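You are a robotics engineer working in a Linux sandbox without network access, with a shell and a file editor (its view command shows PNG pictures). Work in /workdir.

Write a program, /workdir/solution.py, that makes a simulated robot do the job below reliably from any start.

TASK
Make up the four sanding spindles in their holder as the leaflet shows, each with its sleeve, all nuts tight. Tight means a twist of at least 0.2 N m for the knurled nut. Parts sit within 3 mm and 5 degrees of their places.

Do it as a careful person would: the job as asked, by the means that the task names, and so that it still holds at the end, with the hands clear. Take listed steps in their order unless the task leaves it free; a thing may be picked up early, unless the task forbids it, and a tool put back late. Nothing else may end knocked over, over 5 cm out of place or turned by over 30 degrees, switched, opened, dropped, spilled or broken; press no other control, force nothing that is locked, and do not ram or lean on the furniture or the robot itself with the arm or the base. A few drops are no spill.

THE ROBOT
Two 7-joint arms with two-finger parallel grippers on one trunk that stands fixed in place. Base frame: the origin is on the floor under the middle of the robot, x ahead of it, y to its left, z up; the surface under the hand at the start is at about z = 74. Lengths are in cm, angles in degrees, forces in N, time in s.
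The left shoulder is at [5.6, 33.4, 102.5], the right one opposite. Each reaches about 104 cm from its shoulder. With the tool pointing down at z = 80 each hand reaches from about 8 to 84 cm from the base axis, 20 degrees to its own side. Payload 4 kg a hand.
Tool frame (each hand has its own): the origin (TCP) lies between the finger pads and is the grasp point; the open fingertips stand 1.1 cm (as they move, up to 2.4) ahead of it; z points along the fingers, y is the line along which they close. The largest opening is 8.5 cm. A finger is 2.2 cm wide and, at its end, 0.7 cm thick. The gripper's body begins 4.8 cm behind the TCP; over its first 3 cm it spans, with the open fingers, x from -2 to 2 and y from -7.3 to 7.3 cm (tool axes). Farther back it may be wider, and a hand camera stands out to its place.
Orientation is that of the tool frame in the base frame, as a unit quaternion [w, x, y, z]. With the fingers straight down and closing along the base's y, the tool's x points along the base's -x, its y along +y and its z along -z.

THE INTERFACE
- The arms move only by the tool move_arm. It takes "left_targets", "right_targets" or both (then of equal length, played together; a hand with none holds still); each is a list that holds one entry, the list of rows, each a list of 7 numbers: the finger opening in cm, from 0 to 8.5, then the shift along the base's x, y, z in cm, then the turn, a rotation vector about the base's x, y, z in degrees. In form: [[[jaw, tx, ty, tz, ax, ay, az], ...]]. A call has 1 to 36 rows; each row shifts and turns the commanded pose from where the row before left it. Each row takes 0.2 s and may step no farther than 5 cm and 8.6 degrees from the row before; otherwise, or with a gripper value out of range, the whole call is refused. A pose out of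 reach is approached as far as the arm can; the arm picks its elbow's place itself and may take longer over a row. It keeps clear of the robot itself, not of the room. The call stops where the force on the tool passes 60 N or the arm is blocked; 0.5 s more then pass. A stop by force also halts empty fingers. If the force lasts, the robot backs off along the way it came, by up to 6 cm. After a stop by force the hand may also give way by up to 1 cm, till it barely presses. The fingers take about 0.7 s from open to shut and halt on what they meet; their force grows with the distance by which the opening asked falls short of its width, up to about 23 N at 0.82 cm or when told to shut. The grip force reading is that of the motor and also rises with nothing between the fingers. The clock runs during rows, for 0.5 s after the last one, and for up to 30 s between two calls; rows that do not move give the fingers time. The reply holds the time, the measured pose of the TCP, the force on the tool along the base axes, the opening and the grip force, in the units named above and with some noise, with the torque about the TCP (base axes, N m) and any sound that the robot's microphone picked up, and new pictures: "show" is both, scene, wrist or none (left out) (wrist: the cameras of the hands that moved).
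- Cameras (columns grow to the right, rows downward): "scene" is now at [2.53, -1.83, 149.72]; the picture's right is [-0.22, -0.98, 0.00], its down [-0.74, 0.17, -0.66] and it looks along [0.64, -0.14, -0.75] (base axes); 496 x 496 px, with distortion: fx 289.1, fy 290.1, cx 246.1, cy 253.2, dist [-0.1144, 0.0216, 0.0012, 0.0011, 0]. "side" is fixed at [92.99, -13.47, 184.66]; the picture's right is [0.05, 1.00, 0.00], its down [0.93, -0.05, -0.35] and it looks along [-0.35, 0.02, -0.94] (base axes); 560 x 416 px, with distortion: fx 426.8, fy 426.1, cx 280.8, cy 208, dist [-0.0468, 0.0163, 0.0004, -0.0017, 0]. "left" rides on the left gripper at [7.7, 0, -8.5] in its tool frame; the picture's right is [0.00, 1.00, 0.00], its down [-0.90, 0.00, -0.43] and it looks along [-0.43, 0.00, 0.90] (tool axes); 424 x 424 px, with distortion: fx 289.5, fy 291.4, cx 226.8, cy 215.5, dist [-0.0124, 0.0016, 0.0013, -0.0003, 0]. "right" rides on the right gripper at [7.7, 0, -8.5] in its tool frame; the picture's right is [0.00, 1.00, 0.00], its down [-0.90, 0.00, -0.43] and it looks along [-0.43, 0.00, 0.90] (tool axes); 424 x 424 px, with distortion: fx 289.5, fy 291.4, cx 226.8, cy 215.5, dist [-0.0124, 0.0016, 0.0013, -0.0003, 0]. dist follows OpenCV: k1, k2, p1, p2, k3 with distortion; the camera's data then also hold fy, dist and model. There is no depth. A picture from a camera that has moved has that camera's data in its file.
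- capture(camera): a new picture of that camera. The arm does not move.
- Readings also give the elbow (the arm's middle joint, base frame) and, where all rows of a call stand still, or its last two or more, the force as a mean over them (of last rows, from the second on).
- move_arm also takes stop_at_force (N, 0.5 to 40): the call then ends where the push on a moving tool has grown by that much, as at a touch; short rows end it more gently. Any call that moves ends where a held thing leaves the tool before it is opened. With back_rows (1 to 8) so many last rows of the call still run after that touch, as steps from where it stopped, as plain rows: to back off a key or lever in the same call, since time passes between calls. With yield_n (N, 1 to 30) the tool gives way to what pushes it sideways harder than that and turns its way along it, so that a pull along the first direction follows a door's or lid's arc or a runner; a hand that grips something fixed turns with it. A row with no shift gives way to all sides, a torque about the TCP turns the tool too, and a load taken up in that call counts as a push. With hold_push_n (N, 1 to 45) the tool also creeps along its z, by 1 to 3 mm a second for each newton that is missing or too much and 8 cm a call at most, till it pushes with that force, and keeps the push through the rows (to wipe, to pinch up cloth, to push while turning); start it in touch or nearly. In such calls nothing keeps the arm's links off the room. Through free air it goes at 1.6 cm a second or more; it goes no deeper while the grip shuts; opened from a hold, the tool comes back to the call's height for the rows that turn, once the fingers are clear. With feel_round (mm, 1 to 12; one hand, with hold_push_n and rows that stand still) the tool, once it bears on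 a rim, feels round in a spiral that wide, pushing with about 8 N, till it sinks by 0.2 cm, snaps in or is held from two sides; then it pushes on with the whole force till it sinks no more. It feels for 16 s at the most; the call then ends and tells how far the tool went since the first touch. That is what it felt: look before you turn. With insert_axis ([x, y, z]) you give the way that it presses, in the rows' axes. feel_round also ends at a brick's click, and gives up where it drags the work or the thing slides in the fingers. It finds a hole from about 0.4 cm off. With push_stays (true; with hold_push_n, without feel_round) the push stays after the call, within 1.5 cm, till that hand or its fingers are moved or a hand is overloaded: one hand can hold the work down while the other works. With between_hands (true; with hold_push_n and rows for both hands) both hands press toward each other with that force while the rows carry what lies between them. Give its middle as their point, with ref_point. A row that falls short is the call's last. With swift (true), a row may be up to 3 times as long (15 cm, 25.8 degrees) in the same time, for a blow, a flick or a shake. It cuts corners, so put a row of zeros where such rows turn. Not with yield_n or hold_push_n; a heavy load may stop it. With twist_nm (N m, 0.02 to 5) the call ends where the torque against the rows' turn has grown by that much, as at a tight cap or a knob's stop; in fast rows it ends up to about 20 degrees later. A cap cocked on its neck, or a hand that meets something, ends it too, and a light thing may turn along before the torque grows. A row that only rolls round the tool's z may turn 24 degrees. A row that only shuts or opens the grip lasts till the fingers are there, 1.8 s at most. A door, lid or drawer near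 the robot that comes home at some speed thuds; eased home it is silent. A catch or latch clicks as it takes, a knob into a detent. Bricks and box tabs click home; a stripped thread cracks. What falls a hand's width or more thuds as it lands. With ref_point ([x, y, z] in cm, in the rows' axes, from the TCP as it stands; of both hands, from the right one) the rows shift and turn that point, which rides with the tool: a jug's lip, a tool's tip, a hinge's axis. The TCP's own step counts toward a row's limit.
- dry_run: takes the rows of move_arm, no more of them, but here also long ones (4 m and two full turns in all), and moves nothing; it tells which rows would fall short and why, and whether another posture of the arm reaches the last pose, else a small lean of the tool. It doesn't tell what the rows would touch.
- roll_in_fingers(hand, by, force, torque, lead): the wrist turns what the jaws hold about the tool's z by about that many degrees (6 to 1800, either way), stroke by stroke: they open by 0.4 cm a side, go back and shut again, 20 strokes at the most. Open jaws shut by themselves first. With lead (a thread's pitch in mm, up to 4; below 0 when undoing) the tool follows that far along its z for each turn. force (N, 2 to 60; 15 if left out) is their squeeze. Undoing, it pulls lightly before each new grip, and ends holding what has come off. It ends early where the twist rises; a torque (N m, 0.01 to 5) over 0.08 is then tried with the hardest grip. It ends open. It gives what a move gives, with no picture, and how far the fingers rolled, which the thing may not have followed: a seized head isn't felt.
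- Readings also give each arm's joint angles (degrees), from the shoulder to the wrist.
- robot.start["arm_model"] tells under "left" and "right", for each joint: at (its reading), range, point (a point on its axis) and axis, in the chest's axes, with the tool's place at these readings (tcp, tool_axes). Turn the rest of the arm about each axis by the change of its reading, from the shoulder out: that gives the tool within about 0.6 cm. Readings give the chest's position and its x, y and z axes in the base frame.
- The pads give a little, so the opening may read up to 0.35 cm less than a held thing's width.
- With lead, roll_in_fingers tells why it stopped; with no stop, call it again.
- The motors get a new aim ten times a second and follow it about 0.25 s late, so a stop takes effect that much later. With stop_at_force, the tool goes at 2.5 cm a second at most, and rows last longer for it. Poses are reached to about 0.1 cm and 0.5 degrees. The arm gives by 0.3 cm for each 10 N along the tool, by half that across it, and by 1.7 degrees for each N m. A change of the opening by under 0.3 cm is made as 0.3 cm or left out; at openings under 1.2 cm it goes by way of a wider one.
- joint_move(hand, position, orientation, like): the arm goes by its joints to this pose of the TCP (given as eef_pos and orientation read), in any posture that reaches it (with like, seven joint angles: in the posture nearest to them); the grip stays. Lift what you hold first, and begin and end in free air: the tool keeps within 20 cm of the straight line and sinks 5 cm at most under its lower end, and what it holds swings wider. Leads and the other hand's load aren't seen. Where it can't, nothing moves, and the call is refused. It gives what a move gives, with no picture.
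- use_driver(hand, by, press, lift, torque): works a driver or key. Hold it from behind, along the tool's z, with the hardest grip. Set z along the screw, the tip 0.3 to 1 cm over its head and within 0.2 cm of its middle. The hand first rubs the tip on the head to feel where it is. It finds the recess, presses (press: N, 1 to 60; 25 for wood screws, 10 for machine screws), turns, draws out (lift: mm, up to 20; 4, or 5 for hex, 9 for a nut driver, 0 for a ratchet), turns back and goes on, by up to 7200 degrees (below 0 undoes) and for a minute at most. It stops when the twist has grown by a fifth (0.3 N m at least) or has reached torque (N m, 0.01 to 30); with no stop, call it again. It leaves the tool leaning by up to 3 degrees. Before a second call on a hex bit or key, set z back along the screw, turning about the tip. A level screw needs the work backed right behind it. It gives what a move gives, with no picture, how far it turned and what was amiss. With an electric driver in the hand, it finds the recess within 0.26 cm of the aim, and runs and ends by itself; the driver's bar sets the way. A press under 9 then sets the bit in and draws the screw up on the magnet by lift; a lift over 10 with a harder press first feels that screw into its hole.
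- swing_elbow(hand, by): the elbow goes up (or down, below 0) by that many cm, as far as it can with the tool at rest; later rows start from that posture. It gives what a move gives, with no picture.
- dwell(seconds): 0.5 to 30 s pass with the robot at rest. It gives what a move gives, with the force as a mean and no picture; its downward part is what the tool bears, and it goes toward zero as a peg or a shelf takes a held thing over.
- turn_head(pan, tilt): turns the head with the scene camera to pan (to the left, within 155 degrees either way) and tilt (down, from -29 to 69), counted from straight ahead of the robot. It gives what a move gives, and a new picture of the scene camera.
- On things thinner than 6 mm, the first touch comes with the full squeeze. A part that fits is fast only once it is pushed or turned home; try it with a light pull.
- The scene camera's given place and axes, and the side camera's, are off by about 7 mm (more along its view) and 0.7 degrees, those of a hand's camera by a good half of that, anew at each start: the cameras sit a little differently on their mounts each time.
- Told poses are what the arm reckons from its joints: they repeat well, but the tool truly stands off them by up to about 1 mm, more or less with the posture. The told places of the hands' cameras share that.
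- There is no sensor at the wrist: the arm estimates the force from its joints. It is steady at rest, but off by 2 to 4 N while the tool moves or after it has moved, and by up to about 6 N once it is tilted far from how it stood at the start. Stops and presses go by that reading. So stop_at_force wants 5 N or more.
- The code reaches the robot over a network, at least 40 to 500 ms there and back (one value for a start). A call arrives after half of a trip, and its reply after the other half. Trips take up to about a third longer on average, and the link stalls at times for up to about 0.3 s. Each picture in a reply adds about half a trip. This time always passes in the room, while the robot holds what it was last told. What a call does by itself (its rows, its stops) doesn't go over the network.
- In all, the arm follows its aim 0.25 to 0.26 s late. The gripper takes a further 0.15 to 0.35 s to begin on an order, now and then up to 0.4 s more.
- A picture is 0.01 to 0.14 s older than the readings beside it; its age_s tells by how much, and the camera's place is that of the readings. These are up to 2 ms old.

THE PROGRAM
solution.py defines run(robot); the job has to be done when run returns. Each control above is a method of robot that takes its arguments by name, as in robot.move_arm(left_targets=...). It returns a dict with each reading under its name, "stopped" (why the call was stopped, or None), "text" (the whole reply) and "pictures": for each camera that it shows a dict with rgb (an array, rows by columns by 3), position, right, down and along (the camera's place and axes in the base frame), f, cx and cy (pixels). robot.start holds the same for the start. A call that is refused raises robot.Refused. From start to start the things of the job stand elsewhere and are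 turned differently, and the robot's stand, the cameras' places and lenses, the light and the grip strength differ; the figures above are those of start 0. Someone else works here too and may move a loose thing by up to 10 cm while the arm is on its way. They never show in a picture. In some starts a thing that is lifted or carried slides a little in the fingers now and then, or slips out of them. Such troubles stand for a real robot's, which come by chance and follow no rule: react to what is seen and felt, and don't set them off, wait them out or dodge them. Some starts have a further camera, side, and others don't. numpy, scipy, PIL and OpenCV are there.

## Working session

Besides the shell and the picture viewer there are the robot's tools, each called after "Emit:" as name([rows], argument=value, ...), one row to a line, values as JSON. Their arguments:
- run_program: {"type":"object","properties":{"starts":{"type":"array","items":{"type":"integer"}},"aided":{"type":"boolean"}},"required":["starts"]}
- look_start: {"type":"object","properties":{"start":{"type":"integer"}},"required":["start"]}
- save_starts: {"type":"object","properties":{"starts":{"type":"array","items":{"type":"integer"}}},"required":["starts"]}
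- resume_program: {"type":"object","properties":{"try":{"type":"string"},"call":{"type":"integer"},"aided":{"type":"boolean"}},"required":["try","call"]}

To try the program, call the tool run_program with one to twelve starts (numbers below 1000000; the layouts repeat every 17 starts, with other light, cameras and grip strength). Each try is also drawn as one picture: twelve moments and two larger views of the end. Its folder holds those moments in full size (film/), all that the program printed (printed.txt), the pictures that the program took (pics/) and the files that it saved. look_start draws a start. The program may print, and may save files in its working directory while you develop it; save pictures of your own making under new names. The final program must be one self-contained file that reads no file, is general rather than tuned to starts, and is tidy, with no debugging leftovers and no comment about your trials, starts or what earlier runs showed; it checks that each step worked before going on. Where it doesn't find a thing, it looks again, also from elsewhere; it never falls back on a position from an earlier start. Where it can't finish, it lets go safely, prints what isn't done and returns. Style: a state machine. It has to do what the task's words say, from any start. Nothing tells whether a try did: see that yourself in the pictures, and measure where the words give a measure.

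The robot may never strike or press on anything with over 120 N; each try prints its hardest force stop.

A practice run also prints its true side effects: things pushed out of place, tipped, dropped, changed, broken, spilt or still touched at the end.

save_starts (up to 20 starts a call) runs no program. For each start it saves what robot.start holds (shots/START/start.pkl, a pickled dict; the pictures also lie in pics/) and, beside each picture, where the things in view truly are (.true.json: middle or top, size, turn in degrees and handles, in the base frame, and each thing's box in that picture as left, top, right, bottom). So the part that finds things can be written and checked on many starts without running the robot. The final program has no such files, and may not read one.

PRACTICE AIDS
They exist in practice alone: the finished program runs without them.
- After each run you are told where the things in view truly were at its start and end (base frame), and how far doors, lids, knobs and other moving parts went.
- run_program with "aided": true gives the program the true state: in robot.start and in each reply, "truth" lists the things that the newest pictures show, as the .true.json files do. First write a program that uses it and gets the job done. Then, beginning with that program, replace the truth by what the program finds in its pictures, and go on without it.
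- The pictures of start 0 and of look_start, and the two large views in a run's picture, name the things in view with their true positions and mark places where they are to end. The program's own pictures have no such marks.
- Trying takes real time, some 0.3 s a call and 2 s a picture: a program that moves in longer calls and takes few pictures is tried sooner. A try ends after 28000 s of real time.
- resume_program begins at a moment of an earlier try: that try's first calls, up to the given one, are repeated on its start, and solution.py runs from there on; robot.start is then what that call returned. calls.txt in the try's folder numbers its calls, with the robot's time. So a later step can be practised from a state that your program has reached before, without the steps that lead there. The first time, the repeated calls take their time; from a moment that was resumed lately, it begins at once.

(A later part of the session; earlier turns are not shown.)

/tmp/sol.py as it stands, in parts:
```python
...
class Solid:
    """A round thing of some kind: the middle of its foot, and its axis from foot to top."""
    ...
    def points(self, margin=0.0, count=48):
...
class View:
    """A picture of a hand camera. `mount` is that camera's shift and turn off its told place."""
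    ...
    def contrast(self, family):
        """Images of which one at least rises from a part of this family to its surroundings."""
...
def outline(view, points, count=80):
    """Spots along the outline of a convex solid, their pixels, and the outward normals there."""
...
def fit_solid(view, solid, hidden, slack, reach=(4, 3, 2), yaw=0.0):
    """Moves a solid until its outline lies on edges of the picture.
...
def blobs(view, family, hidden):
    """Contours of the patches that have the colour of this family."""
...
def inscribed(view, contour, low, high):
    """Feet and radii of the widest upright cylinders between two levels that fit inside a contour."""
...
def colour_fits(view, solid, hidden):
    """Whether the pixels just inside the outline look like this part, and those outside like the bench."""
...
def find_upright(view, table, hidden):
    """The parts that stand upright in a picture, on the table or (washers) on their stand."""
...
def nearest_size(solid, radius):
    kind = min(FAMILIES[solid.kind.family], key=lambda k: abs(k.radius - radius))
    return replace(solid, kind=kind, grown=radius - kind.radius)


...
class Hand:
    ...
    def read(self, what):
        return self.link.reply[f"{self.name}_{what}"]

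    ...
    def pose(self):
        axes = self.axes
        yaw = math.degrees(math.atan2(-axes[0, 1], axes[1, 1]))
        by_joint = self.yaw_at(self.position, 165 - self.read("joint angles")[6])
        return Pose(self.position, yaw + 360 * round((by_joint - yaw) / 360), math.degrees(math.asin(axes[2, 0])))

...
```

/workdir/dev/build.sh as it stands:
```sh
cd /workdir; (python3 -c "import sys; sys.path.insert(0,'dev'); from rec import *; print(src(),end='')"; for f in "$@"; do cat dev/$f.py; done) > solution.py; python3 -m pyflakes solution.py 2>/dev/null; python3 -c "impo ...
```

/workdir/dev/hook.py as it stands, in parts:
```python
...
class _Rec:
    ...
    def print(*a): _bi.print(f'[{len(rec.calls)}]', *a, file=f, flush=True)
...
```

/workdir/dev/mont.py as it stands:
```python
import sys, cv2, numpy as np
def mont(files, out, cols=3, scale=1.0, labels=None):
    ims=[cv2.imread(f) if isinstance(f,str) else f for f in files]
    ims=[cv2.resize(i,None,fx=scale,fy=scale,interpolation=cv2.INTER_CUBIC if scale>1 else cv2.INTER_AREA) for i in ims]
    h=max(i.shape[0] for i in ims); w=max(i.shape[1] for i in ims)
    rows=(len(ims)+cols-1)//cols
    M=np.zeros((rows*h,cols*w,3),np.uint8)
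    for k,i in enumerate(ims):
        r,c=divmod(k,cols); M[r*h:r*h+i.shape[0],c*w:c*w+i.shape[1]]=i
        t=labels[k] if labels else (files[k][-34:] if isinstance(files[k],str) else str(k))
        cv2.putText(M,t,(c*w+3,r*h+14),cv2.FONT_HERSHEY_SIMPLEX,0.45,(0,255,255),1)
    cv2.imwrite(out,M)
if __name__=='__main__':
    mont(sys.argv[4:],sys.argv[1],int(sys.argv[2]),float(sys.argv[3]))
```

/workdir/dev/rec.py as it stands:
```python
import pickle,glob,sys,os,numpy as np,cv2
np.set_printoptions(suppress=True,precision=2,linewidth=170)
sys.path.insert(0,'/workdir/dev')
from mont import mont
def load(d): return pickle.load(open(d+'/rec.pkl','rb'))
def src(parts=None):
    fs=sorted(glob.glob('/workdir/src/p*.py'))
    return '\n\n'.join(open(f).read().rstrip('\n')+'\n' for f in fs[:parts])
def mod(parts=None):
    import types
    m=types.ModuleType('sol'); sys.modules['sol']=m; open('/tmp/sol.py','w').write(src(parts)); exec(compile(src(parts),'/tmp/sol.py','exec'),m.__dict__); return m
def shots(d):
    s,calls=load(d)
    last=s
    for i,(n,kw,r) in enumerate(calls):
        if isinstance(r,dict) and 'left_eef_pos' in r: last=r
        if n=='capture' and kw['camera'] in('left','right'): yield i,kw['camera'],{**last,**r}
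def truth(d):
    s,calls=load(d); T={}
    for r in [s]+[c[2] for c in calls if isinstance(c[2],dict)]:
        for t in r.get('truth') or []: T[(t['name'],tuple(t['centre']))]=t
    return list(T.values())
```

View /workdir/dev/m.png

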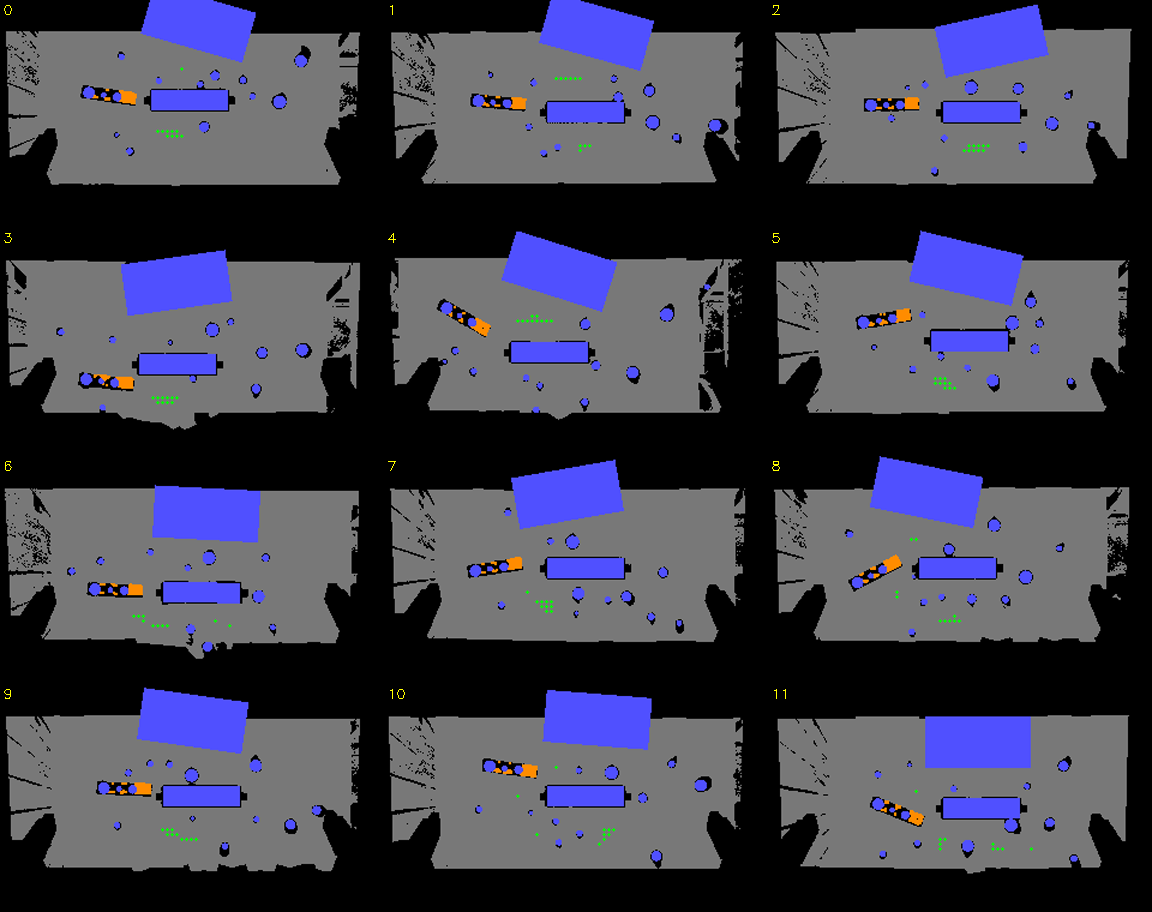

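```bash
cd /workdir && sh dev/build.sh trace hook
```

```text
1365 solution.py
```

Emit:
run_program(starts=[9,1,15], aided=true)

```text
start 9: the program ran to its end; ended at 1949 s after 867 calls; force stops 0; side effects: none; picture: runs/009_start9/film.png
truly, at the start (base frame, cm): thin sanding sleeve middle [76.2, 0.6, 76.5], turned 128.0 degrees; small sanding sleeve middle [36.9, -67.8, 76.5], turned 74.0 degrees; small rubber drum middle [67.1, -48.3, 76.5], turned 144.0 degrees; small washer middle [57.4, 7.9, 76.3], turned -112.0 degrees; medium sanding sleeve middle [75.4, -63.5, 76.5], turned 162.0 degrees; medium rubber drum middle [51.9, -57.9, 76.5], turned -42.0 degrees; medium washer middle [55.3, 2.5, 76.3], turned -112.0 degrees; large sanding sleeve middle [50.8, -41.6, 76.5], turned 9.0 degrees; large rubber drum middle [42.3, -23.6, 76.5], turned 60.0 degrees; large washer middle [59.8, 13.7, 76.3], turned -112.0 degrees; knurled nut middle [72.0, 13.7, 74.7], turned 110.0 degrees; knurled nut middle [43.5, -2.6, 74.7], turned -115.0 degrees; knurled nut middle [65.9, -17.8, 74.7], turned 4.0 degrees; knurled nut middle [39.0, 11.8, 74.7], turned 111.0 degrees; washer stand middle [56.6, 5.8, 75.4], turned -112.0 degrees; leaflet middle [84.7, -27.5, 87.3], turned -90.0 degrees
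truly, at the end (base frame, cm): thin sanding sleeve middle [57.8, -17.0, 79.7], turned 160.0 degrees; small sanding sleeve middle [57.8, -24.0, 79.7], turned -163.0 degrees; small rubber drum middle [57.8, -24.0, 79.7], turned -118.0 degrees; small washer middle [57.8, -23.9, 82.4], turned 24.0 degrees; medium sanding sleeve middle [57.8, -32.0, 79.7], turned -18.0 degrees; medium rubber drum middle [57.8, -32.0, 79.7], turned 69.0 degrees; medium washer middle [57.8, -31.9, 82.3], turned -69.0 degrees; large sanding sleeve middle [57.8, -40.8, 79.7], turned 100.0 degrees; large rubber drum middle [57.8, -40.8, 79.7], turned -167.0 degrees; large washer middle [57.8, -40.7, 82.3], turned -73.0 degrees; knurled nut middle [58.0, -17.2, 84.4], turned 44.0 degrees; knurled nut middle [57.8, -17.0, 82.9], turned 171.0 degrees; knurled nut middle [65.9, -17.8, 74.7], turned 4.0 degrees; knurled nut middle [74.1, -9.0, 75.3], turned -118.0 degrees

start 1: the program ran to its end; ended at 2042 s after 732 calls; force stops 0; side effects: none; picture: runs/009_start1/film.png
truly, at the start (base frame, cm): thin sanding sleeve middle [53.6, 11.1, 76.5], turned -68.0 degrees; small sanding sleeve middle [76.4, -41.5, 76.5], turned 86.0 degrees; small rubber drum middle [69.5, -45.4, 76.5], turned -106.0 degrees; small washer middle [70.1, 16.4, 76.3], turned -98.0 degrees; medium sanding sleeve middle [56.9, -25.4, 76.5], turned 158.0 degrees; medium rubber drum middle [78.2, -29.9, 76.5], turned 169.0 degrees; medium washer middle [69.3, 10.7, 76.3], turned -98.0 degrees; large sanding sleeve middle [67.3, -56.5, 76.5], turned 113.0 degrees; large rubber drum middle [84.3, -65.7, 76.5], turned -112.0 degrees; large washer middle [71.0, 22.7, 76.3], turned -98.0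 degrees; knurled nut middle [76.1, -6.4, 74.7], turned 69.0 degrees; knurled nut middle [74.6, -23.6, 74.7], turned 52.0 degrees; knurled nut middle [46.9, 5.5, 74.7], turned 125.0 degrees; knurled nut middle [86.1, 9.2, 74.7], turned -105.0 degrees
truly, at the end (base frame, cm): thin sanding sleeve middle [67.8, -7.0, 79.7], turned -31.0 degrees; small sanding sleeve middle [67.8, -14.0, 79.7], turned 161.0 degrees; small rubber drum middle [67.8, -14.0, 79.7], turned -16.0 degrees; small washer middle [67.8, -13.9, 82.3], turned -31.0 degrees; medium sanding sleeve middle [67.8, -22.0, 79.7], turned -131.0 degrees; medium rubber drum middle [67.8, -22.0, 79.7], turned -124.0 degrees; medium washer middle [67.8, -22.0, 82.3], turned -55.0 degrees; large sanding sleeve middle [67.8, -30.9, 79.7], turned -78.0 degrees; large rubber drum middle [67.8, -30.8, 79.7], turned -21.0 degrees; large washer middle [67.8, -30.7, 82.3], turned -64.0 degrees; knurled nut middle [76.1, -6.4, 74.7], turned 69.0 degrees; knurled nut middle [67.8, -22.0, 83.2], turned 42.0 degrees; knurled nut middle [67.8, -14.0, 83.2], turned 143.0 degrees; knurled nut middle [67.8, -7.0, 83.0], turned -31.0 degrees

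start 15: the program ran to its end; ended at 1685 s after 615 calls; force stops 0; side effects: none; picture: runs/009_start15/film.png
truly, at the start (base frame, cm): thin sanding sleeve middle [54.1, 34.3, 76.5], turned -118.0 degrees; small sanding sleeve middle [37.1, -23.8, 76.5], turned -9.0 degrees; small rubber drum middle [44.1, -5.2, 76.5], turned 130.0 degrees; small washer middle [73.2, 28.1, 76.3], turned -120.0 degrees; medium sanding sleeve middle [69.6, -24.1, 76.5], turned -171.0 degrees; medium rubber drum middle [52.4, -28.5, 76.5], turned -30.0 degrees; medium washer middle [70.3, 23.0, 76.3], turned -120.0 degrees; large sanding sleeve middle [73.5, -58.0, 76.5], turned -60.0 degrees; large rubber drum middle [49.4, -43.8, 76.5], turned 89.0 degrees; large washer middle [76.3, 33.5, 76.3], turned -120.0 degrees; knurled nut middle [47.3, 0.5, 74.7], turned 80.0 degrees; knurled nut middle [50.1, 22.4, 74.7], turned 115.0 degrees; knurled nut middle [58.6, 29.8, 74.7], turned -114.0 degrees; knurled nut middle [34.0, -3.7, 74.7], turned 76.0 degrees; washer stand middle [72.1, 26.2, 75.4], turned -120.0 degrees
truly, at the end (base frame, cm): thin sanding sleeve middle [57.8, 3.1, 79.7], turned -28.0 degrees; small sanding sleeve middle [57.8, -3.9, 79.7], turned 54.0 degrees; small rubber drum middle [57.8, -3.9, 79.7], turned 172.0 degrees; small washer middle [57.8, -3.9, 82.3], turned -135.0 degrees; medium sanding sleeve middle [57.8, -12.0, 79.7], turned -100.0 degrees; medium rubber drum middle [57.8, -12.0, 79.7], turned 25.0 degrees; medium washer middle [57.8, -12.0, 82.3], turned -104.0 degrees; large sanding sleeve middle [57.8, -20.8, 79.7], turned 31.0 degrees; large rubber drum middle [57.8, -20.7, 79.7], turned -169.0 degrees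; large washer middle [57.8, -20.7, 82.3], turned -142.0 degrees; knurled nut middle [57.8, -4.0, 83.2], turned 103.0 degrees; knurled nut middle [57.8, -12.0, 83.2], turned 119.0 degrees; knurled nut middle [57.8, -20.8, 83.2], turned -119.0 degrees; knurled nut middle [57.8, 3.0, 82.9], turned 2.0 degrees
```

```bash
cd /workdir && cut -c1-150 runs/009_start9/log.txt | grep -v " choose $" | head -150
```

```text
[15] t28 survey left [ 58.04   1.95 106.  ] F[-1.1, -0.2, -1.9]
[59] t112 calibrate Frame(origin=array([ 57.8 , -16.91,  74.04]), yaw=np.float64(-89.88496444473549)) r[ 57.81 -16.88] r[ 57.81 -23.9 ] r[ 57.84 -31.8
[59] t112 next_step ===== small drum on the small spindle
[59] t112 choose right [ 67.15 -48.11  74.04] w170 l0 c0.0
[64] t118 approach right [ 67.2  -48.08  83.94] F[-0.1, -0.6, 0.3]
[72] t126 measure_held [ 67.16 -48.34  74.04] d[-0.02  0.13 -0.  ] tilt 0.0 g-0.03 s1.00 v0.54 o2.4 gf5.1
[72] t126 grasp right [ 67.23 -48.34  78.73] F[0.5, -0.2, 0.1] foot 0.00
[76] t133 measure_held [ 57.78 -23.82  84.86] d[0.01 0.01 0.  ] tilt 0.3 g-0.04 s0.98 v0.54 o2.4 gf5.1
[79] t136 align right [ 57.76 -23.85  88.93] F[0.2, 0.0, 0.1] foot 10.20
[81]    let go at 3.21 F[-1.2, 0.6, 3.7]
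[83] t148 fit right [ 57.85 -23.88  91.36] F[-1.0, -1.0, 0.2]
[85] t150 check right [ 57.87 -23.86  91.26] F[-0.4, 0.0, -0.6]
[85] t150 next_step ===== medium drum on the medium spindle
[85] t150 choose right [ 51.97 -57.72  74.04] w170 l0 c0.0
[90] t157 approach right [ 51.99 -57.78  83.78] F[-0.3, -0.7, -0.2]
[98] t165 measure_held [ 51.9  -57.83  74.04] d[-0.04 -0.    0.  ] tilt 0.0 g-0.04 s1.00 v0.62 o3.67 gf7.6
[98] t165 grasp right [ 51.95 -57.82  78.66] F[1.0, 0.1, -0.2] foot 0.00
[102] t172 measure_held [ 57.96 -31.93  84.86] d[0.03 0.01 0.  ] tilt 0.6 g-0.05 s0.98 v0.64 o3.67 gf7.7
[105] t175 align right [ 57.83 -31.84  88.84] F[-0.8, 0.4, -1.0] foot 10.18
[108]    let go at 3.15 F[-2.4, 0.3, 4.7]
[110] t193 fit right [ 57.73 -31.94  91.12] F[-0.1, 0.1, 0.0]
[112] t194 check right [ 57.79 -31.86  91.11] F[0.3, -0.2, -0.4]
[112] t194 next_step ===== large drum on the large spindle
[112] t194 choose right [ 42.32 -23.56  74.04] w170 l0 c0.0
[116] t200 approach right [ 42.27 -23.65  83.65] F[-0.1, 0.4, 0.3]
[121] t205 measure_held [ 42.26 -23.64  74.04] d[-0.01  0.   -0.  ] tilt 0.0 g-0.04 s1.00 v0.68 o4.8 gf12.0
[121] t205 grasp right [ 42.25 -23.63  78.44] F[0.1, 0.1, 0.4] foot 0.00
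[125] large drum on the large spindle: the part does not sit in the fingers as it should
[126] t213 recover right [ 57.87 -40.75  91.05] F[0.3, -0.7, -0.9] foot 12.61
[133]    let go at 0.03 F[-0.6, 0.5, -0.4]
[135] t231 set_down right [ 62.94 -55.96  91.07] F[0.3, 0.1, -0.8]
[135] t231 choose right [ 63.01 -56.02  74.04] w250 l0 c0.0
[140] t237 approach right [ 62.9  -55.88  83.66] F[-0.4, 0.2, 0.1]
[145] t243 measure_held [ 62.86 -55.89  74.04] d[-0.02  0.01 -0.  ] tilt 0.0 g-0.02 s1.00 v0.68 o4.88 gf5.3
[145] t243 grasp right [ 62.87 -55.9   78.49] F[-0.7, -0.4, 0.4] foot 0.00
[150] t253 measure_held [ 57.79 -40.75  84.8 ] d[-0.    0.01 -0.  ] tilt 0.6 g-0.02 s1.00 v0.68 o4.88 gf4.8
[153] t255 align right [ 57.84 -40.7   88.69] F[-0.4, -0.5, -1.0] foot 10.20
[155]    let go at 3.17 F[0.3, -0.3, 1.8]
[157] t267 fit right [ 57.72 -40.65  91.29] F[-0.6, 0.2, -1.2]
[159] t268 check right [ 57.81 -40.68  91.21] F[-0.5, -0.3, -1.4]
[159] t268 next_step ===== thin sleeve on the thin spindle
[159] t268 choose left [76.19  0.86 74.04] w190 l20 c1.2
[164] t278 approach left [75.97  0.67 84.12] F[-1.9, -1.1, -1.4]
[170] t285 measure_held [76.12  0.59 74.04] d[-0.02  0.03 -0.01] tilt 0.0 g0.03 s1.00 v0.45 o1.6 gf9.6
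[170] t285 grasp left [75.96  0.68 78.82] F[-0.9, -1.9, -1.7] foot -0.00
[177]    let go at -0.01 F[-1.2, -2.0, 0.4]
[179] t303 set_down left [ 44.84 -11.87  91.06] F[-1.8, 1.1, -0.4]
[179] t303 choose right [ 44.93 -12.05  74.04] w170 l0 c0.0
[185] t314 approach right [ 44.94 -11.94  83.97] F[0.1, -0.2, -0.5]
[193] t322 measure_held [ 44.91 -12.04  74.04] d[-0.01  0.01  0.  ] tilt 0.0 g0.02 s1.00 v0.47 o1.68 gf11.5
[193] t322 grasp right [ 44.91 -12.01  78.74] F[0.2, 0.9, 0.9] foot 0.00
[198] t329 measure_held [ 57.77 -16.9   84.81] d[ 0.01 -0.   -0.  ] tilt 0.4 g0.02 s0.75 v0.40 o1.6 gf10.3
[199] t330 align right [ 57.81 -16.86  88.91] F[0.5, -0.4, -0.5] foot 10.17
[201]    let go at 3.15 F[-1.7, -1.5, 5.7]
[203] t343 fit right [ 57.81 -16.94  91.01] F[0.2, -0.2, -0.8]
[205] t344 check right [ 57.82 -16.94  91.02] F[0.2, -0.1, -1.0]
[205] t344 next_step ===== small sleeve on the small spindle
[205] t344 choose right [ 37.03 -67.75  74.04] w170 l0 c0.0
[210] t351 approach right [ 36.94 -67.82  83.78] F[0.6, -0.8, 0.3]
[218] t359 measure_held [ 36.98 -67.78  74.04] d[ 0.01 -0.01 -0.  ] tilt 0.0 g0.01 s1.00 v0.57 o2.92 gf13.4
[218] t359 grasp right [ 36.99 -67.75  78.68] F[-0.5, -0.6, -0.5] foot 0.00
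[223] t368 measure_held [ 57.73 -24.01  84.76] d[0.04 0.01 0.  ] tilt 0.5 g0.01 s0.81 v0.59 o2.92 gf12.1
[228] t372 align right [ 57.8  -23.87  88.89] F[0.9, 0.0, -1.1] foot 10.21
[230]    let go at 3.17 F[-0.9, -0.1, 3.8]
[232] t385 fit right [ 57.72 -24.09  91.21] F[-0.3, 0.1, -1.0]
[234] t386 check right [ 57.74 -24.06  91.11] F[0.6, 0.1, -0.3]
[234] t386 next_step ===== medium sleeve on the medium spindle
[234] t386 choose right [ 75.45 -63.44  74.04] w170 l20 c1.0
[238] t392 approach right [ 75.16 -63.57  83.89] F[-0.3, -0.2, 0.2]
[244] t399 measure_held [ 75.43 -63.53  74.04] d[0.01 0.03 0.  ] tilt 0.0 g0.00 s1.00 v0.66 o4.2 gf9.8
[244] t399 grasp right [ 75.29 -63.47  78.68] F[-0.1, -0.3, -0.9] foot 0.00
[251]    let go at 0.07 F[-0.3, 0.2, -0.5]
[253] t417 set_down right [ 44.69 -32.1   91.13] F[-0.1, 0.3, -3.0]
[253] t417 choose right [ 44.88 -32.13  74.04] w170 l0 c0.0
[257] t420 approach right [ 44.92 -32.14  83.81] F[-0.1, -0.1, -0.2]
[264] t428 measure_held [ 44.91 -32.07  74.04] d[-0.03 -0.02  0.  ] tilt 0.0 g0.01 s1.00 v0.65 o4.15 gf9.6
[264] t428 grasp right [ 44.95 -32.04  78.53] F[0.3, -0.3, 0.0] foot 0.00
[265] medium sleeve on the medium spindle: the right hand stopped: stopped in row 9 (right hand): the held thing left the tool; the commanded pose is 
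[266] t431 recover right [ 44.84 -32.09  91.14] F[-0.1, -0.5, -0.6]
[266] t431 choose right [ 44.84 -32.09  91.14] F[-0.1, -0.5, -0.6]
[268] t433 search right [ 44.84 -32.11  96.01] F[1.0, 0.1, -0.8]
[268] t433 choose right [ 44.94 -32.07  74.04] w250 l0 c0.0
[272] t438 approach right [ 44.96 -32.12  83.79] F[0.2, 0.5, 0.4]
[277] t444 measure_held [ 44.91 -32.14  74.04] d[ 0.02  0.02 -0.  ] tilt 0.0 g0.00 s1.00 v0.65 o4.2 gf12.2
[277] t444 grasp right [ 44.91 -32.12  78.6 ] F[0.4, -0.8, 0.0] foot 0.00
[282] t453 measure_held [ 57.83 -31.8   84.89] d[ 0.05  0.   -0.  ] tilt 0.8 g-0.00 s0.92 v0.66 o4.2 gf11.9
[287] t458 align right [ 57.78 -31.96  88.75] F[-0.3, -0.5, 0.4] foot 10.15
[291]    let go at 3.13 F[-3.2, 0.3, 5.1]
[293] t473 fit right [ 57.8  -31.97  91.11] F[-0.8, -0.4, -0.6]
[295] t474 check right [ 57.83 -31.89  91.07] F[-0.9, -0.8, 0.0]
[295] t474 next_step ===== large sleeve on the large spindle
[295] t474 choose right [ 50.82 -41.5   74.04] w170 l0 c0.6
[299] t480 approach right [ 50.91 -41.46  83.57] F[0.1, -0.5, 1.5]
[307] t488 measure_held [ 50.82 -41.54  74.04] d[-0.03  0.03 -0.  ] tilt 0.0 g-0.00 s0.52 v0.68 o5.33 gf8.9
[307] t488 grasp right [ 50.83 -41.52  78.35] F[0.5, -0.6, -0.5] foot 0.00
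[311] t495 measure_held [ 57.91 -40.81  84.86] d[-0.04  0.01 -0.  ] tilt 1.1 g-0.00 s0.93 v0.68 o5.33 gf9.1
[316] t499 align right [ 57.79 -40.72  88.49] F[0.1, 0.4, -0.1] foot 10.14
[318]    let go at 3.15 F[-1.2, -0.5, 6.7]
[320] t512 fit right [ 57.8  -40.86  91.03] F[0.9, 0.9, -1.5]
[322] t513 check right [ 57.8  -40.87  91.02] F[1.1, 0.8, -1.6]
[322] t513 next_step ===== small washer on the small spindle
[322] t513 choose right [57.43  7.94 76.24] w170 l0 c0.8
[326] t519 approach right [57.37  7.7  81.39] F[0.1, 0.6, -0.2]
[331] t524 measure_held [57.31  7.79 76.24] d[-0.05  0.01 -0.  ] tilt 0.0 g-0.08 s0.98 v0.74 o2.33 gf34.0
[331] t524 grasp right [57.34  7.85 78.5 ] F[-0.5, 0.4, -0.3] foot 2.20
[333] small washer on the small spindle: the right hand stopped: stopped in row 4 (right hand): the held thing left the tool; the commanded pose is no
[334] t530 recover right [57.38 -1.58 90.97] F[-0.5, -0.1, -0.3]
[334] t530 choose right [57.38 -1.58 90.97] F[-0.5, -0.1, -0.3]
[336] t531 search right [57.39 -1.67 96.05] F[-0.1, 0.6, -0.6]
[336] t531 choose right [59.8  -0.29 74.04] w230 l0 c1.4
[340] t536 approach right [59.79 -0.32 79.58] F[-0.3, -0.4, 0.3]
[347] t546 measure_held [59.66 -0.28 74.04] d[-0.02  0.02  0.  ] tilt 0.0 g-0.09 s1.00 v0.74 o2.35 gf34.3
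[347] t546 grasp right [59.72 -0.29 76.34] F[0.3, 0.2, 0.2] foot 0.00
[351] t554 measure_held [ 57.79 -23.86  84.81] d[-0.    0.02 -0.  ] tilt 0.3 g-0.08 s0.90 v0.74 o2.35 gf33.9
[354] t557 align right [ 57.79 -23.86  86.56] F[-0.4, 0.1, 0.7] foot 10.22
[355]    let go at 8.20 F[-0.3, -2.5, 3.9]
[357] t563 fit right [ 57.74 -23.86  91.07] F[0.4, -0.3, -1.4]
[359] t564 check right [ 57.72 -23.88  91.  ] F[0.4, 0.5, -1.0]
[359] t564 next_step ===== medium washer on the medium spindle
[359] t564 choose right [55.04  2.57 76.24] w170 l0 c0.4
[363] t569 approach right [55.13  2.53 81.24] F[0.0, 0.2, 0.8]
[368] t575 measure_held [55.18  2.37 76.24] d[-0.05  0.03  0.  ] tilt 0.0 g-0.07 s1.00 v0.76 o3.64 gf33.6
[368] t575 grasp right [55.16  2.4  78.4 ] F[0.3, 0.0, 0.2] foot 2.20
[372] t582 measure_held [ 57.76 -31.97  84.79] d[ 0.    0.01 -0.  ] tilt 0.9 g-0.07 s0.90 v0.74 o3.64 gf33.6
[374] t584 align right [ 57.78 -31.87  86.41] F[-0.3, -0.1, 0.5] foot 10.21
[375]    let go at 8.19 F[0.3, -2.5, 3.9]
[377] t590 fit right [ 57.62 -32.01  91.13] F[-0.7, -0.4, -0.3]
[379] t592 check right [ 57.77 -31.93  91.12] F[-0.8, -0.4, 0.0]
[379] t592 next_step ===== large washer on the large spindle
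[379] t592 choose left [59.67 13.79 76.24] w170 l0 c0.4
[384] t601 approach left [59.71 13.73 81.24] F[1.4, 0.8, 0.7]
[392] t609 measure_held [59.67 13.7  76.24] d[-0.03  0.06 -0.  ] tilt 0.0 g-0.08 s0.86 v0.79 o4.84 gf33.9
[392] t609 grasp left [59.75 13.7  78.21] F[-1.0, -0.2, 0.4] foot 2.20
[399]    let go at 0.18 F[-0.8, 0.0, 1.1]
[401] t627 set_down left [ 43.06 -24.09  91.06] F[-0.8, 0.1, -1.1]
[401] t627 choose right [ 42.98 -24.06  74.04] w170 l0 c0.0
[406] t637 approach right [ 42.97 -24.13  79.24] F[-1.1, 0.8, 1.1]
[413] t648 measure_held [ 42.96 -24.19  74.04] d[-0.01  0.04 -0.  ] tilt 0.0 g-0.07 s0.95 v0.76 o4.75 gf33.5
[413] t648 grasp right [ 42.94 -24.19  76.1 ] F[-0.6, 0.6, -1.3] foot -0.00
[418] t656 measure_held [ 57.84 -40.63  84.83] d[ 0.01  0.   -0.  ] tilt 0.9 g-0.07 s0.87 v0.75 o4.75 gf33.3
[419] t657 align right [ 57.86 -40.7   86.29] F[0.2, 0.6, -0.3] foot 10.19
[420]    let go at 8.19 F[-0.8, -2.1, 2.4]
[422] t663 fit right [ 57.86 -40.72  91.09] F[0.3, -0.8, -1.5]
[424] t664 check right [ 57.88 -40.71  91.1 ] F[0.3, -0.9, -1.5]
[424] t664 next_step ===== nut on the thin spindle
[424] t664 choose right [43.59 -2.55 74.04] w170 l0 c0.0
[428] t670 approach right [43.55 -2.66 80.4 ] F[1.0, -0.1, 0.0]
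[433] t676 measure_held [43.55 -2.56 74.04] d[ 0.02 -0.01  0.  ] tilt 0.0 g-0.05 s0.94 v0.60 o2.59 gf33.7
[433] t676 grasp right [43.52 -2.56 76.96] F[0.6, 0.7, 2.5] foot 0.00
[437] t682 measure_held [ 57.92 -17.09  84.81] d[-0.07  0.02  0.  ] tilt 0.7 g-0.05 s0.88 v0.61 o2.59 gf33.8
```

```bash
cd /workdir && cat > dev/lg.py <<'E'
import sys,re
for d in sys.argv[1:]:
    print('##',d); L=open(d+'/log.txt').read().splitlines()
    for i,l in enumerate(L):
        if not re.match(r'\[\d+\] (t\d+ |   )',l): print(re.sub(r'the (right|left) hand stopped: stopped in |; the commanded pose.*| on the| spindle','',l)[:170])
    print(L[-1][:60])
E
python3 dev/lg.py runs/009*; sed -n '151,200p' runs/009_start9/log.txt | cut -c1-150; python3 - <<'E'
import sys; sys.path.insert(0,'dev')
from rec import *
for d in ('runs/009_start9','runs/009_start1','runs/009_start15'):
    s,c=load(d); print(d)
    for i,(n,kw,r) in enumerate(c):
        if n=='roll_in_fingers': print(i,r['t'],r['right_eef_pos'],r['fingers rolled'],r['right_moment'],(r['stopped'] or '')[:60],r['right_opening'])
E
```

```text
## runs/009_start1
[273] large sleeve large: the part does not sit in the fingers as it should
[453] nut thin: the part is not where it was seen
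[567] nut medium: the part is not where it was seen
[608] nut medium: the part is not where it was seen
[731] nut large: found no such part within reach
[731] Not done: nut large
[732] t2042 finish right [ 29.9  -44.95 110.  ] F[0.5, -1.2,
## runs/009_start15
[116] large drum large: the part is not where it was seen
[134] large drum large: the part does not sit in the fingers as it should
[614] All fours are made up and their nuts are tight.
[615] t1685 finish right [ 29.95 -45.   110.06] F[1.4, 1.8, 
## runs/009_start9
[125] large drum large: the part does not sit in the fingers as it should
[265] medium sleeve medium: row 9 (right hand): the held thing left the tool
[333] small washer small: row 4 (right hand): the held thing left the tool
[451] nut thin: the part is not on its seat
[456] nut thin: the part is not where it was seen
[481] nut thin: row 18 (left hand): the arm was blocked (upper arm on something outside)
[516] nut thin: the nut did not run down tight: the grip shut on nothing
[554] nut thin: row 9 (right hand): the held thing left the tool
[572] nut thin: the part does not sit in the fingers as it should
[597] nut thin: the part does not sit in the fingers as it should
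[640] nut thin: the nut did not run down tight: None
[648] nut thin: the part is not where it was seen
[656] nut small: the part is not where it was seen
[664] nut small: the part is not where it was seen
[672] nut small: the part is not where it was seen
[680] nut small: the part is not where it was seen
[688] nut small: the part is not where it was seen
[696] nut small: the part is not where it was seen
[704] nut small: the part is not where it was seen
[712] nut small: the part is not where it was seen
[720] nut small: the part is not where it was seen
[728] nut medium: the part is not where it was seen
[736] nut medium: the part is not where it was seen
[744] nut medium: the part is not where it was seen
[752] nut medium: the part is not where it was seen
[760] nut medium: the part is not where it was seen
[768] nut medium: the part is not where it was seen
[776] nut medium: the part is not where it was seen
[784] nut medium: the part is not where it was seen
[792] nut medium: the part is not where it was seen
[800] nut large: the part is not where it was seen
[808] nut large: the part is not where it was seen
[816] nut large: the part is not where it was seen
[824] nut large: the part is not where it was seen
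[832] nut large: the part is not where it was seen
[840] nut large: the part is not where it was seen
[848] nut large: the part is not where it was seen
[856] nut large: the part is not where it was seen
[864] nut large: the part is not where it was seen
[866] Not done: nut thin; nut small; nut medium; nut large
[867] t1948 finish right [ 29.9  -44.93 110.11] F[0.6, 1.3, 
[442] t687 align right [ 57.73 -16.91  87.08] F[0.0, -0.5, 0.0] foot 10.12
[443] t692 fit right [ 57.77 -16.87  85.96] F[-1.0, 0.5, 0.2] foot 9.00
[449] t887 tighten right [ 57.8  -16.91  91.08] F[0.1, -0.7, -1.0]
[451] nut on the thin spindle: the part is not on its seat
[452] t892 recover right [ 57.8  -16.93  90.99] F[0.5, -0.6, -0.3]
[452] t892 choose right [ 65.96 -17.66  74.04] w210 l0 c0.3
[456] nut on the thin spindle: the part is not where it was seen
[458] t901 recover right [ 65.82 -17.78  91.03] F[0.2, -0.3, -0.4]
[458] t901 choose left [39.   11.78 74.04] w100 l0 c0.0
[463] t912 approach left [39.17 11.7  80.34] F[-0.7, -0.4, -0.9]
[471] t920 measure_held [38.97 11.81 74.04] d[-0.03  0.05 -0.  ] tilt 0.0 g-0.05 s0.96 v0.61 o2.59 gf34.0
[471] t920 grasp left [38.97 11.72 76.88] F[-0.2, -0.4, 0.4] foot 0.00
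[478]    let go at 0.02 F[-1.1, 0.0, 1.0]
[480] t938 set_down left [ 45.17 -16.15  91.  ] F[-1.0, -0.5, 1.4]
[480] t938 choose right [ 45.11 -16.12  74.04] w100 l0 c0.0
[481] nut on the thin spindle: the left hand stopped: stopped in row 18 (left hand): the arm was blocked (upper arm on something outside); the command
[482] t944 recover left [ 28.3   28.25 109.16] F[-1.7, 0.7, 0.5]
[482] t944 choose right [ 45.11 -16.12  74.04] w170 l0 c0.0
[488] t953 approach right [ 44.94 -16.03  80.38] F[-0.5, 1.1, 0.0]
[496] t961 measure_held [ 45.15 -16.14  74.04] d[-0.01  0.07 -0.  ] tilt 0.0 g-0.04 s0.94 v0.62 o2.64 gf34.0
[496] t961 grasp right [ 45.11 -16.14  76.84] F[0.5, -0.2, 0.1] foot -0.00
[500] t968 measure_held [ 57.83 -16.94  84.85] d[-0.06  0.06  0.  ] tilt 1.2 g-0.04 s0.50 v0.62 o2.64 gf33.8
[505] t972 align right [ 57.74 -16.98  87.06] F[0.4, -0.1, -0.8] foot 10.22
[513] t1020 fit right [ 58.19 -16.48  86.17] F[-0.5, 0.1, -0.2] foot 9.33
[516] nut on the thin spindle: the nut did not run down tight: the grip shut on nothing
[518] t1194 recover right [ 58.32 -16.1   91.04] F[-0.4, 0.7, -1.0]
[518] t1194 choose left [72.03 13.73 74.04] w250 l10 c0.5
[523] t1205 approach left [72.05 13.63 80.37] F[-1.3, 0.0, 1.7]
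[531] t1213 measure_held [72.07 13.76 74.04] d[ 0.06 -0.01  0.01] tilt 0.0 g-0.03 s0.85 v0.66 o2.68 gf33.5
[531] t1213 grasp left [71.96 13.69 76.91] F[0.7, -0.7, -1.5] foot 0.00
[538]    let go at -0.02 F[-2.5, -0.3, 1.7]
[540] t1231 set_down left [ 45.05 -15.82  91.04] F[-2.3, -0.3, -0.2]
[540] t1231 choose right [ 45.12 -16.05  74.04] w250 l0 c0.0
[545] t1242 approach right [ 45.14 -15.85  80.32] F[-0.1, 0.0, -0.2]
[553] t1249 measure_held [ 45.11 -16.08  74.04] d[0.02 0.03 0.  ] tilt 0.0 g-0.04 s0.94 v0.64 o2.68 gf33.6
[553] t1249 grasp right [ 45.12 -16.05  76.93] F[-0.7, 0.4, 1.5] foot 0.00
[554] nut on the thin spindle: the right hand stopped: stopped in row 9 (right hand): the held thing left the tool; the commanded pose is now the meas
[556] t1254 recover right [ 45.22 -15.88  91.04] F[-0.2, 0.6, -1.3]
[556] t1254 choose right [ 45.22 -15.88  91.04] F[-0.2, 0.6, -1.3]
[558] t1256 search right [ 45.3  -15.84  96.04] F[0.4, 0.5, 0.2]
[558] t1256 choose right [ 45.19 -15.89  74.04] w100 l0 c0.0
[563] t1263 approach right [ 45.15 -15.96  80.44] F[0.1, 1.0, -0.9]
[568] t1268 measure_held [ 45.18 -15.86  74.04] d[0.08 0.02 0.  ] tilt 0.0 g-0.05 s0.96 v0.61 o2.59 gf33.9
[568] t1268 grasp right [ 45.17 -15.96  76.9 ] F[-0.3, -0.2, 0.4] foot 0.00
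[572] nut on the thin spindle: the part does not sit in the fingers as it should
[573] t1275 recover right [ 57.68 -17.03  91.15] F[-0.1, 0.1, -0.2] foot 14.25
[579]    let go at -0.01 F[0.5, 0.7, 0.2]
[581] t1290 set_down right [ 44.89 -16.09  91.07] F[-0.2, 0.2, -1.1]
[581] t1290 choose right [ 44.98 -16.12  74.04] w170 l0 c0.0
[585] t1294 approach right [ 44.86 -16.05  80.4 ] F[-0.1, -0.3, -1.0]
runs/009_start9
443 740.8 [57.82, -16.9, 85.74] 720.0 [0.13, -0.01, -0.02]  3.92
444 799.7 [57.83, -16.98, 85.58] 720.0 [0.22, 0.36, -0.04]  3.92
445 859.1 [57.86, -16.93, 85.35] 720.0 [0.27, 0.15, 0.07]  3.92
446 884.3 [57.83, -16.91, 85.35] 102.0 [0.05, 0.06, -0.13] the twist at the wrist rose to the torque asked for 3.92
513 1069.7 [58.21, -16.26, 86.08] 720.0 [0.25, 0.02, -0.03]  3.89
514 1130.0 [58.2, -16.27, 86.1] 720.0 [0.16, 0.13, -0.02]  3.89
515 1191.5 [58.23, -16.14, 86.05] 630.0 [0.02, 0.07, -0.03] the grip shut on nothing 0.0
635 1447.2 [58.01, -17.21, 86.29] 720.0 [0.25, 0.17, -0.11]  3.92
636 1506.9 [57.93, -17.46, 86.3] 720.0 [0.24, 0.29, -0.11]  3.92
637 1566.9 [57.98, -17.51, 86.36] 720.0 [0.02, 0.23, -0.16]  3.92
638 1626.4 [57.73, -17.53, 86.63] 720.0 [0.29, -0.03, -0.02]  3.92
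639 1685.8 [57.74, -17.51, 86.82] 720.0 [0.26, 0.24, -0.02]  4.04
runs/009_start1
498 1056.5 [67.82, -6.98, 85.56] 720.0 [0.2, 0.03, -0.04]  3.95
499 1117.2 [67.83, -6.94, 85.39] 720.0 [-0.02, 0.0, 0.19]  3.95
500 1176.1 [67.85, -7.02, 85.17] 720.0 [-0.01, -0.04, 0.04]  3.95
501 1209.0 [67.9, -7.05, 85.21] 62.0 [-0.14, 0.02, 0.0] the twist at the wrist rose to the torque asked for 3.95
525 1302.6 [67.84, -13.96, 85.8] 720.0 [-0.09, 0.07, 0.05]  3.93
526 1362.2 [67.79, -14.02, 85.62] 720.0 [0.29, -0.07, -0.04]  3.93
527 1421.5 [67.81, -14.02, 85.35] 720.0 [0.19, -0.04, 0.05]  3.93
528 1434.5 [67.81, -14.04, 85.35] 11.0 [0.19, -0.32, 0.13] the twist at the wrist rose to the torque asked for 3.95
688 1820.9 [67.86, -22.05, 85.81] 720.0 [0.07, -0.11, -0.01]  4.08
689 1880.8 [67.84, -22.01, 85.65] 720.0 [-0.03, -0.24, 0.1]  4.03
690 1940.2 [67.84, -22.03, 85.45] 720.0 [-0.06, -0.32, 0.03]  3.95
691 1954.7 [67.81, -22.0, 85.45] 27.0 [-0.08, -0.07, 0.01] the twist at the wrist rose to the torque asked for 3.95
runs/009_start15
471 783.5 [57.8, 3.07, 85.62] 720.0 [-0.16, 0.14, -0.32]  4.05
472 841.9 [57.8, 3.06, 85.47] 720.0 [-0.1, 0.18, -0.23]  3.91
473 901.2 [57.76, 3.03, 85.2] 720.0 [-0.14, 0.19, -0.18]  3.91
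474 935.0 [57.78, 2.99, 85.25] 89.0 [-0.21, 0.1, -0.05] the twist at the wrist rose to the torque asked for 3.96
499 1015.4 [57.85, -3.95, 85.89] 720.0 [-0.07, 0.31, -0.28]  4.07
500 1073.9 [57.86, -3.96, 85.73] 720.0 [-0.38, 0.35, -0.25]  4.07
501 1132.5 [57.88, -3.95, 85.47] 720.0 [-0.29, 0.1, -0.28]  4.07
502 1146.9 [57.83, -3.97, 85.45] 27.0 [-0.19, 0.38, -0.2] the twist at the wrist rose to the torque asked for 4.05
550 1274.6 [57.85, -11.96, 85.93] 720.0 [-0.05, 0.23, -0.06]  4.05
551 1333.1 [57.82, -12.0, 85.65] 720.0 [-0.05, 0.2, -0.26]  4.05
552 1392.0 [57.79, -12.0, 85.46] 720.0 [0.12, 0.49, -0.01]  3.96
553 1404.0 [57.79, -12.01, 85.46] 2.0 [-0.33, 0.2, -0.15] the twist at the wrist rose to the torque asked for 3.91
605 1536.4 [57.85, -20.75, 85.86] 720.0 [-0.11, 0.35, -0.25]  4.07
606 1597.0 [57.89, -20.78, 85.65] 720.0 [-0.33, 0.15, -0.29]  4.07
607 1656.2 [57.89, -20.79, 85.49] 720.0 [-0.1, 0.37, -0.05]  4.07
608 1670.9 [57.84, -20.79, 85.51] 38.0 [-0.07, 0.22, -0.16] the twist at the wrist rose to the torque asked for 4.05
```

```bash
cd /workdir && cat > dev/pv.py <<'E'
# pv.py cols scale run:call ...  -> montage of the newest capture at or before each call number of the log
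from rec import *
C={};ims=[];lab=[]
for a in sys.argv[3:]:
    d,ns=a.split(':'); r,s=d.split('_'); d=f'/workdir/runs/{int(r):03d}_start{s}'
    if d not in C: C[d]=list(shots(d))
    for n in ns.split(','):
        i,h,r=[x for x in C[d] if x[0]<int(n)][-1]; ims.append(np.array(r['pictures'][h]['rgb'])[...,::-1].copy()); lab.append(f'{s}:{i+1} {h[0]}')
mont(ims,'/workdir/dev/m.png',int(sys.argv[1]),float(sys.argv[2]),lab)
E
python3 dev/pv.py 4 0.85 9_9:125,451,456,656 9_1:273,453,567,608 9_15:116,134 9_9:307,640
```

```text
(no output)
```

View /workdir/dev/m.png

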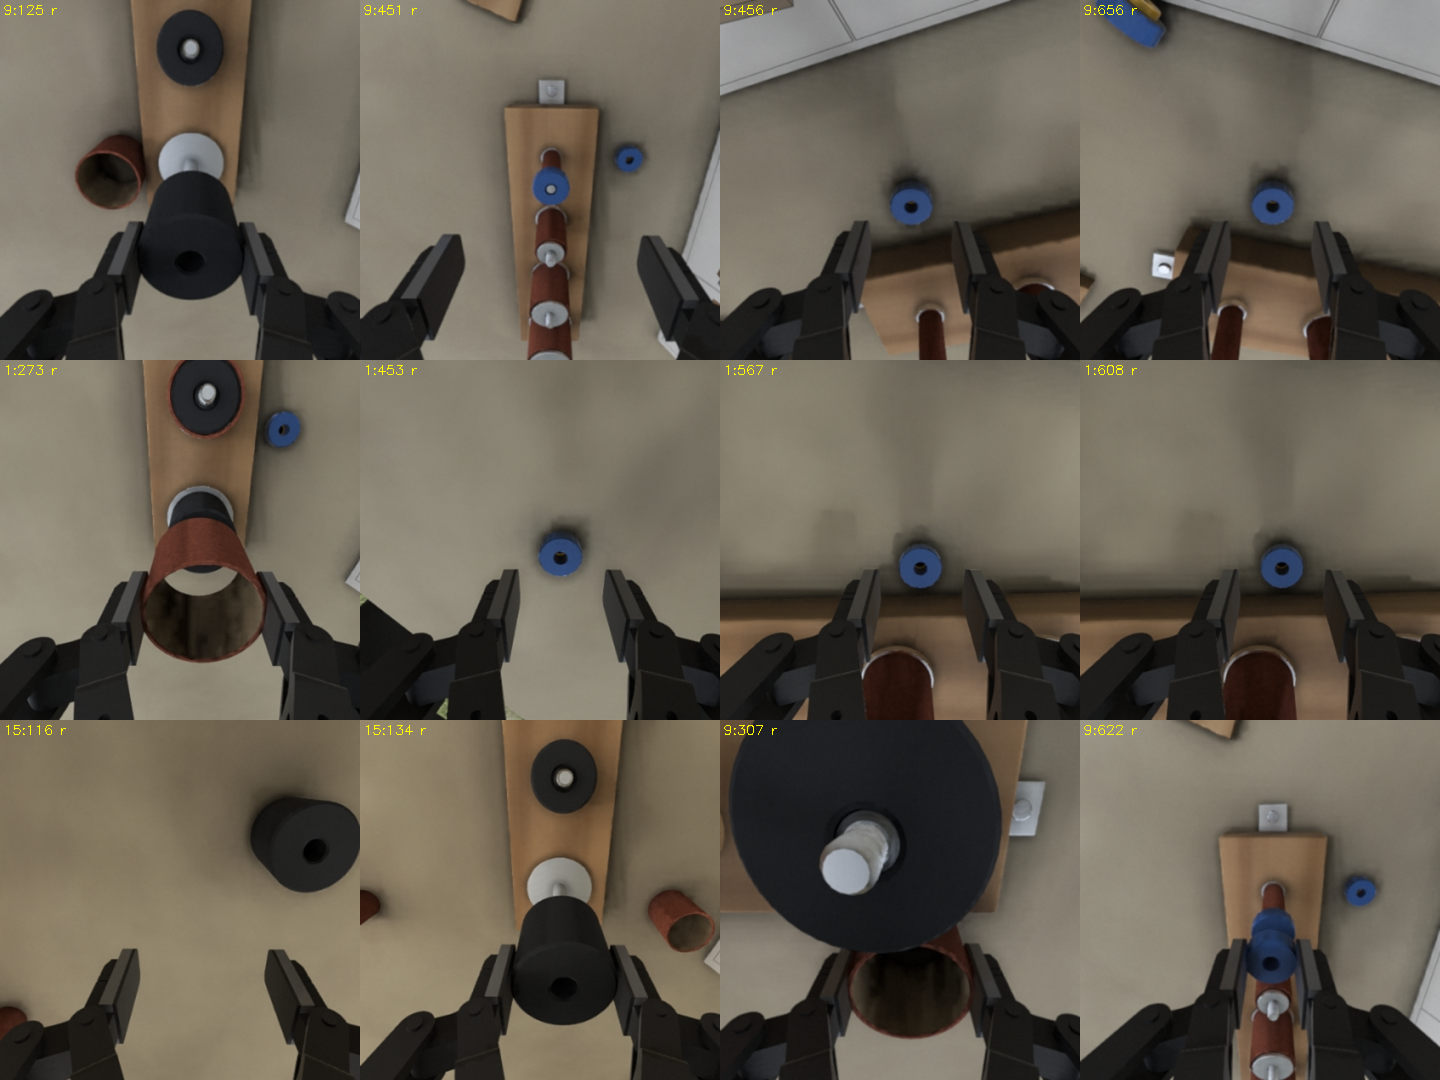

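```bash
cd /workdir && cat > dev/sl.py <<'E'
# truth of the held part in the tool frame at each capture with a grip
from rec import *
from scipy.spatial.transform import Rotation as Ro
def held(d):
    prev=None
    for i,h,r in shots(d):
        if r[h+'_grip_force']<1.5: prev=None; continue
        p=np.array(r[h+'_eef_pos']); w,x,y,z=r[h+'_orientation']; A=Ro.from_quat([x,y,z,w]).as_matrix()
        T=[t for t in r.get('truth') or [] if np.linalg.norm(np.array(t['centre'])-p)<4.5 and 'stand' not in t['name']]
        if not T: continue
        t=min(T,key=lambda t:np.linalg.norm(np.array(t['centre'])-p)); c=A.T@(np.array(t['centre'])-p)
        if prev is not None and (np.abs(c-prev).max()>.2 or t['tilt']>2): print(d[-8:],i+1,t['name'],'moved',c-prev,'tilt',t['tilt'],'o',r[h+'_opening'],'g',r[h+'_grip_force'])
        if prev is None: prev=c
if __name__=='__main__':
    for d in sys.argv[1:]: held(d)
E
python3 dev/sl.py runs/009*
cat > dev/v8.py <<'E'
from rec import *
from dataclasses import replace
S=mod(); ims=[]
for d,n in (('9',456),('9',656),('1',453),('1',567)):
    i,h,r=[x for x in shots('runs/009_start'+d) if x[0]<n][-1]
    v=S.View(r['pictures'][h],r[h+'_eef_pos'],r[h+'_opening'],np.zeros(6))
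    print(d,n,[(str(s.kind),s.foot) for s in S.find_upright(v,74,v.fingers)])
    for c in S.blobs(v,'nut',v.fingers):
        for foot,rad in S.inscribed(v,c,74.5,75.5):
            s=S.fit_solid(v,S.nearest_size(S.Solid(S.NUT,foot-.5*S.UP),rad),v.fingers,(.5,.5,0,0,0,.5))
            print('  ',rad,s.foot,s.grown,s.support,s.visible,S.colour_fits(v,s,v.fingers))
            px=S.outline(v,s.points())[1]; x0,y0=np.int32(px.mean(0))-40
            for im in (v.rgb[...,::-1],np.dstack([v.contrast('nut')[0]*2.5+150]*3),np.dstack([v.blue*255]*3)):
                im=cv2.resize(np.clip(im,0,255).astype(np.uint8)[y0:y0+80,x0:x0+80],None,fx=4,fy=4,interpolation=cv2.INTER_NEAREST)
                for p in px[::2]: cv2.circle(im,tuple(np.int32((p-[x0,y0]+.5)*4)),1,(0,0,255),-1)
                ims.append(im)
mont(ims,'dev/m.png',6,.75)
E
python3 dev/v8.py
```

```text
9_start1 273 large sanding sleeve moved [-0.03  0.05  0.45] tilt 1 o 5.33 g 5.6
9_start1 276 large sanding sleeve moved [-0.03 -0.06  0.58] tilt 1 o 5.33 g 5.1
_start15 134 large rubber drum moved [ 0.03 -0.04  0.48] tilt 1 o 4.92 g 4.6
_start15 137 large rubber drum moved [ 0.02 -0.08  0.44] tilt 0 o 4.92 g 4.9
9_start9 125 large rubber drum moved [-0.13 -0.05  0.61] tilt 1 o 4.84 g 6.5
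9_start9 128 large rubber drum moved [-0.01 -0.05  0.65] tilt 0 o 4.84 g 6.8
9 456 []
   1.0604548 [ 65.31 -17.48  74.  ] -0.22118999709472137 0.525 1.0 True
9 656 []
   1.0715091 [ 65.28 -17.74  74.  ] -0.19606837965716345 0.6125 1.0 True
   0.51160103 [73.43 -8.66 74.  ] -0.7736027057313495 0.275 1.0 TrueTraceback (most recent call last):
  File "/workdir/dev/v8.py", line 14, in <module>
    im=cv2.resize(np.clip(im,0,255).astype(np.uint8)[y0:y0+80,x0:x0+80],None,fx=4,fy=4,interpolation=cv2.INTER_NEAREST)
cv2.error: OpenCV(4.12.0) /io/opencv/modules/imgproc/src/resize.cpp:4208: error: (-215:Assertion failed) !ssize.empty() in function 'resize'
```

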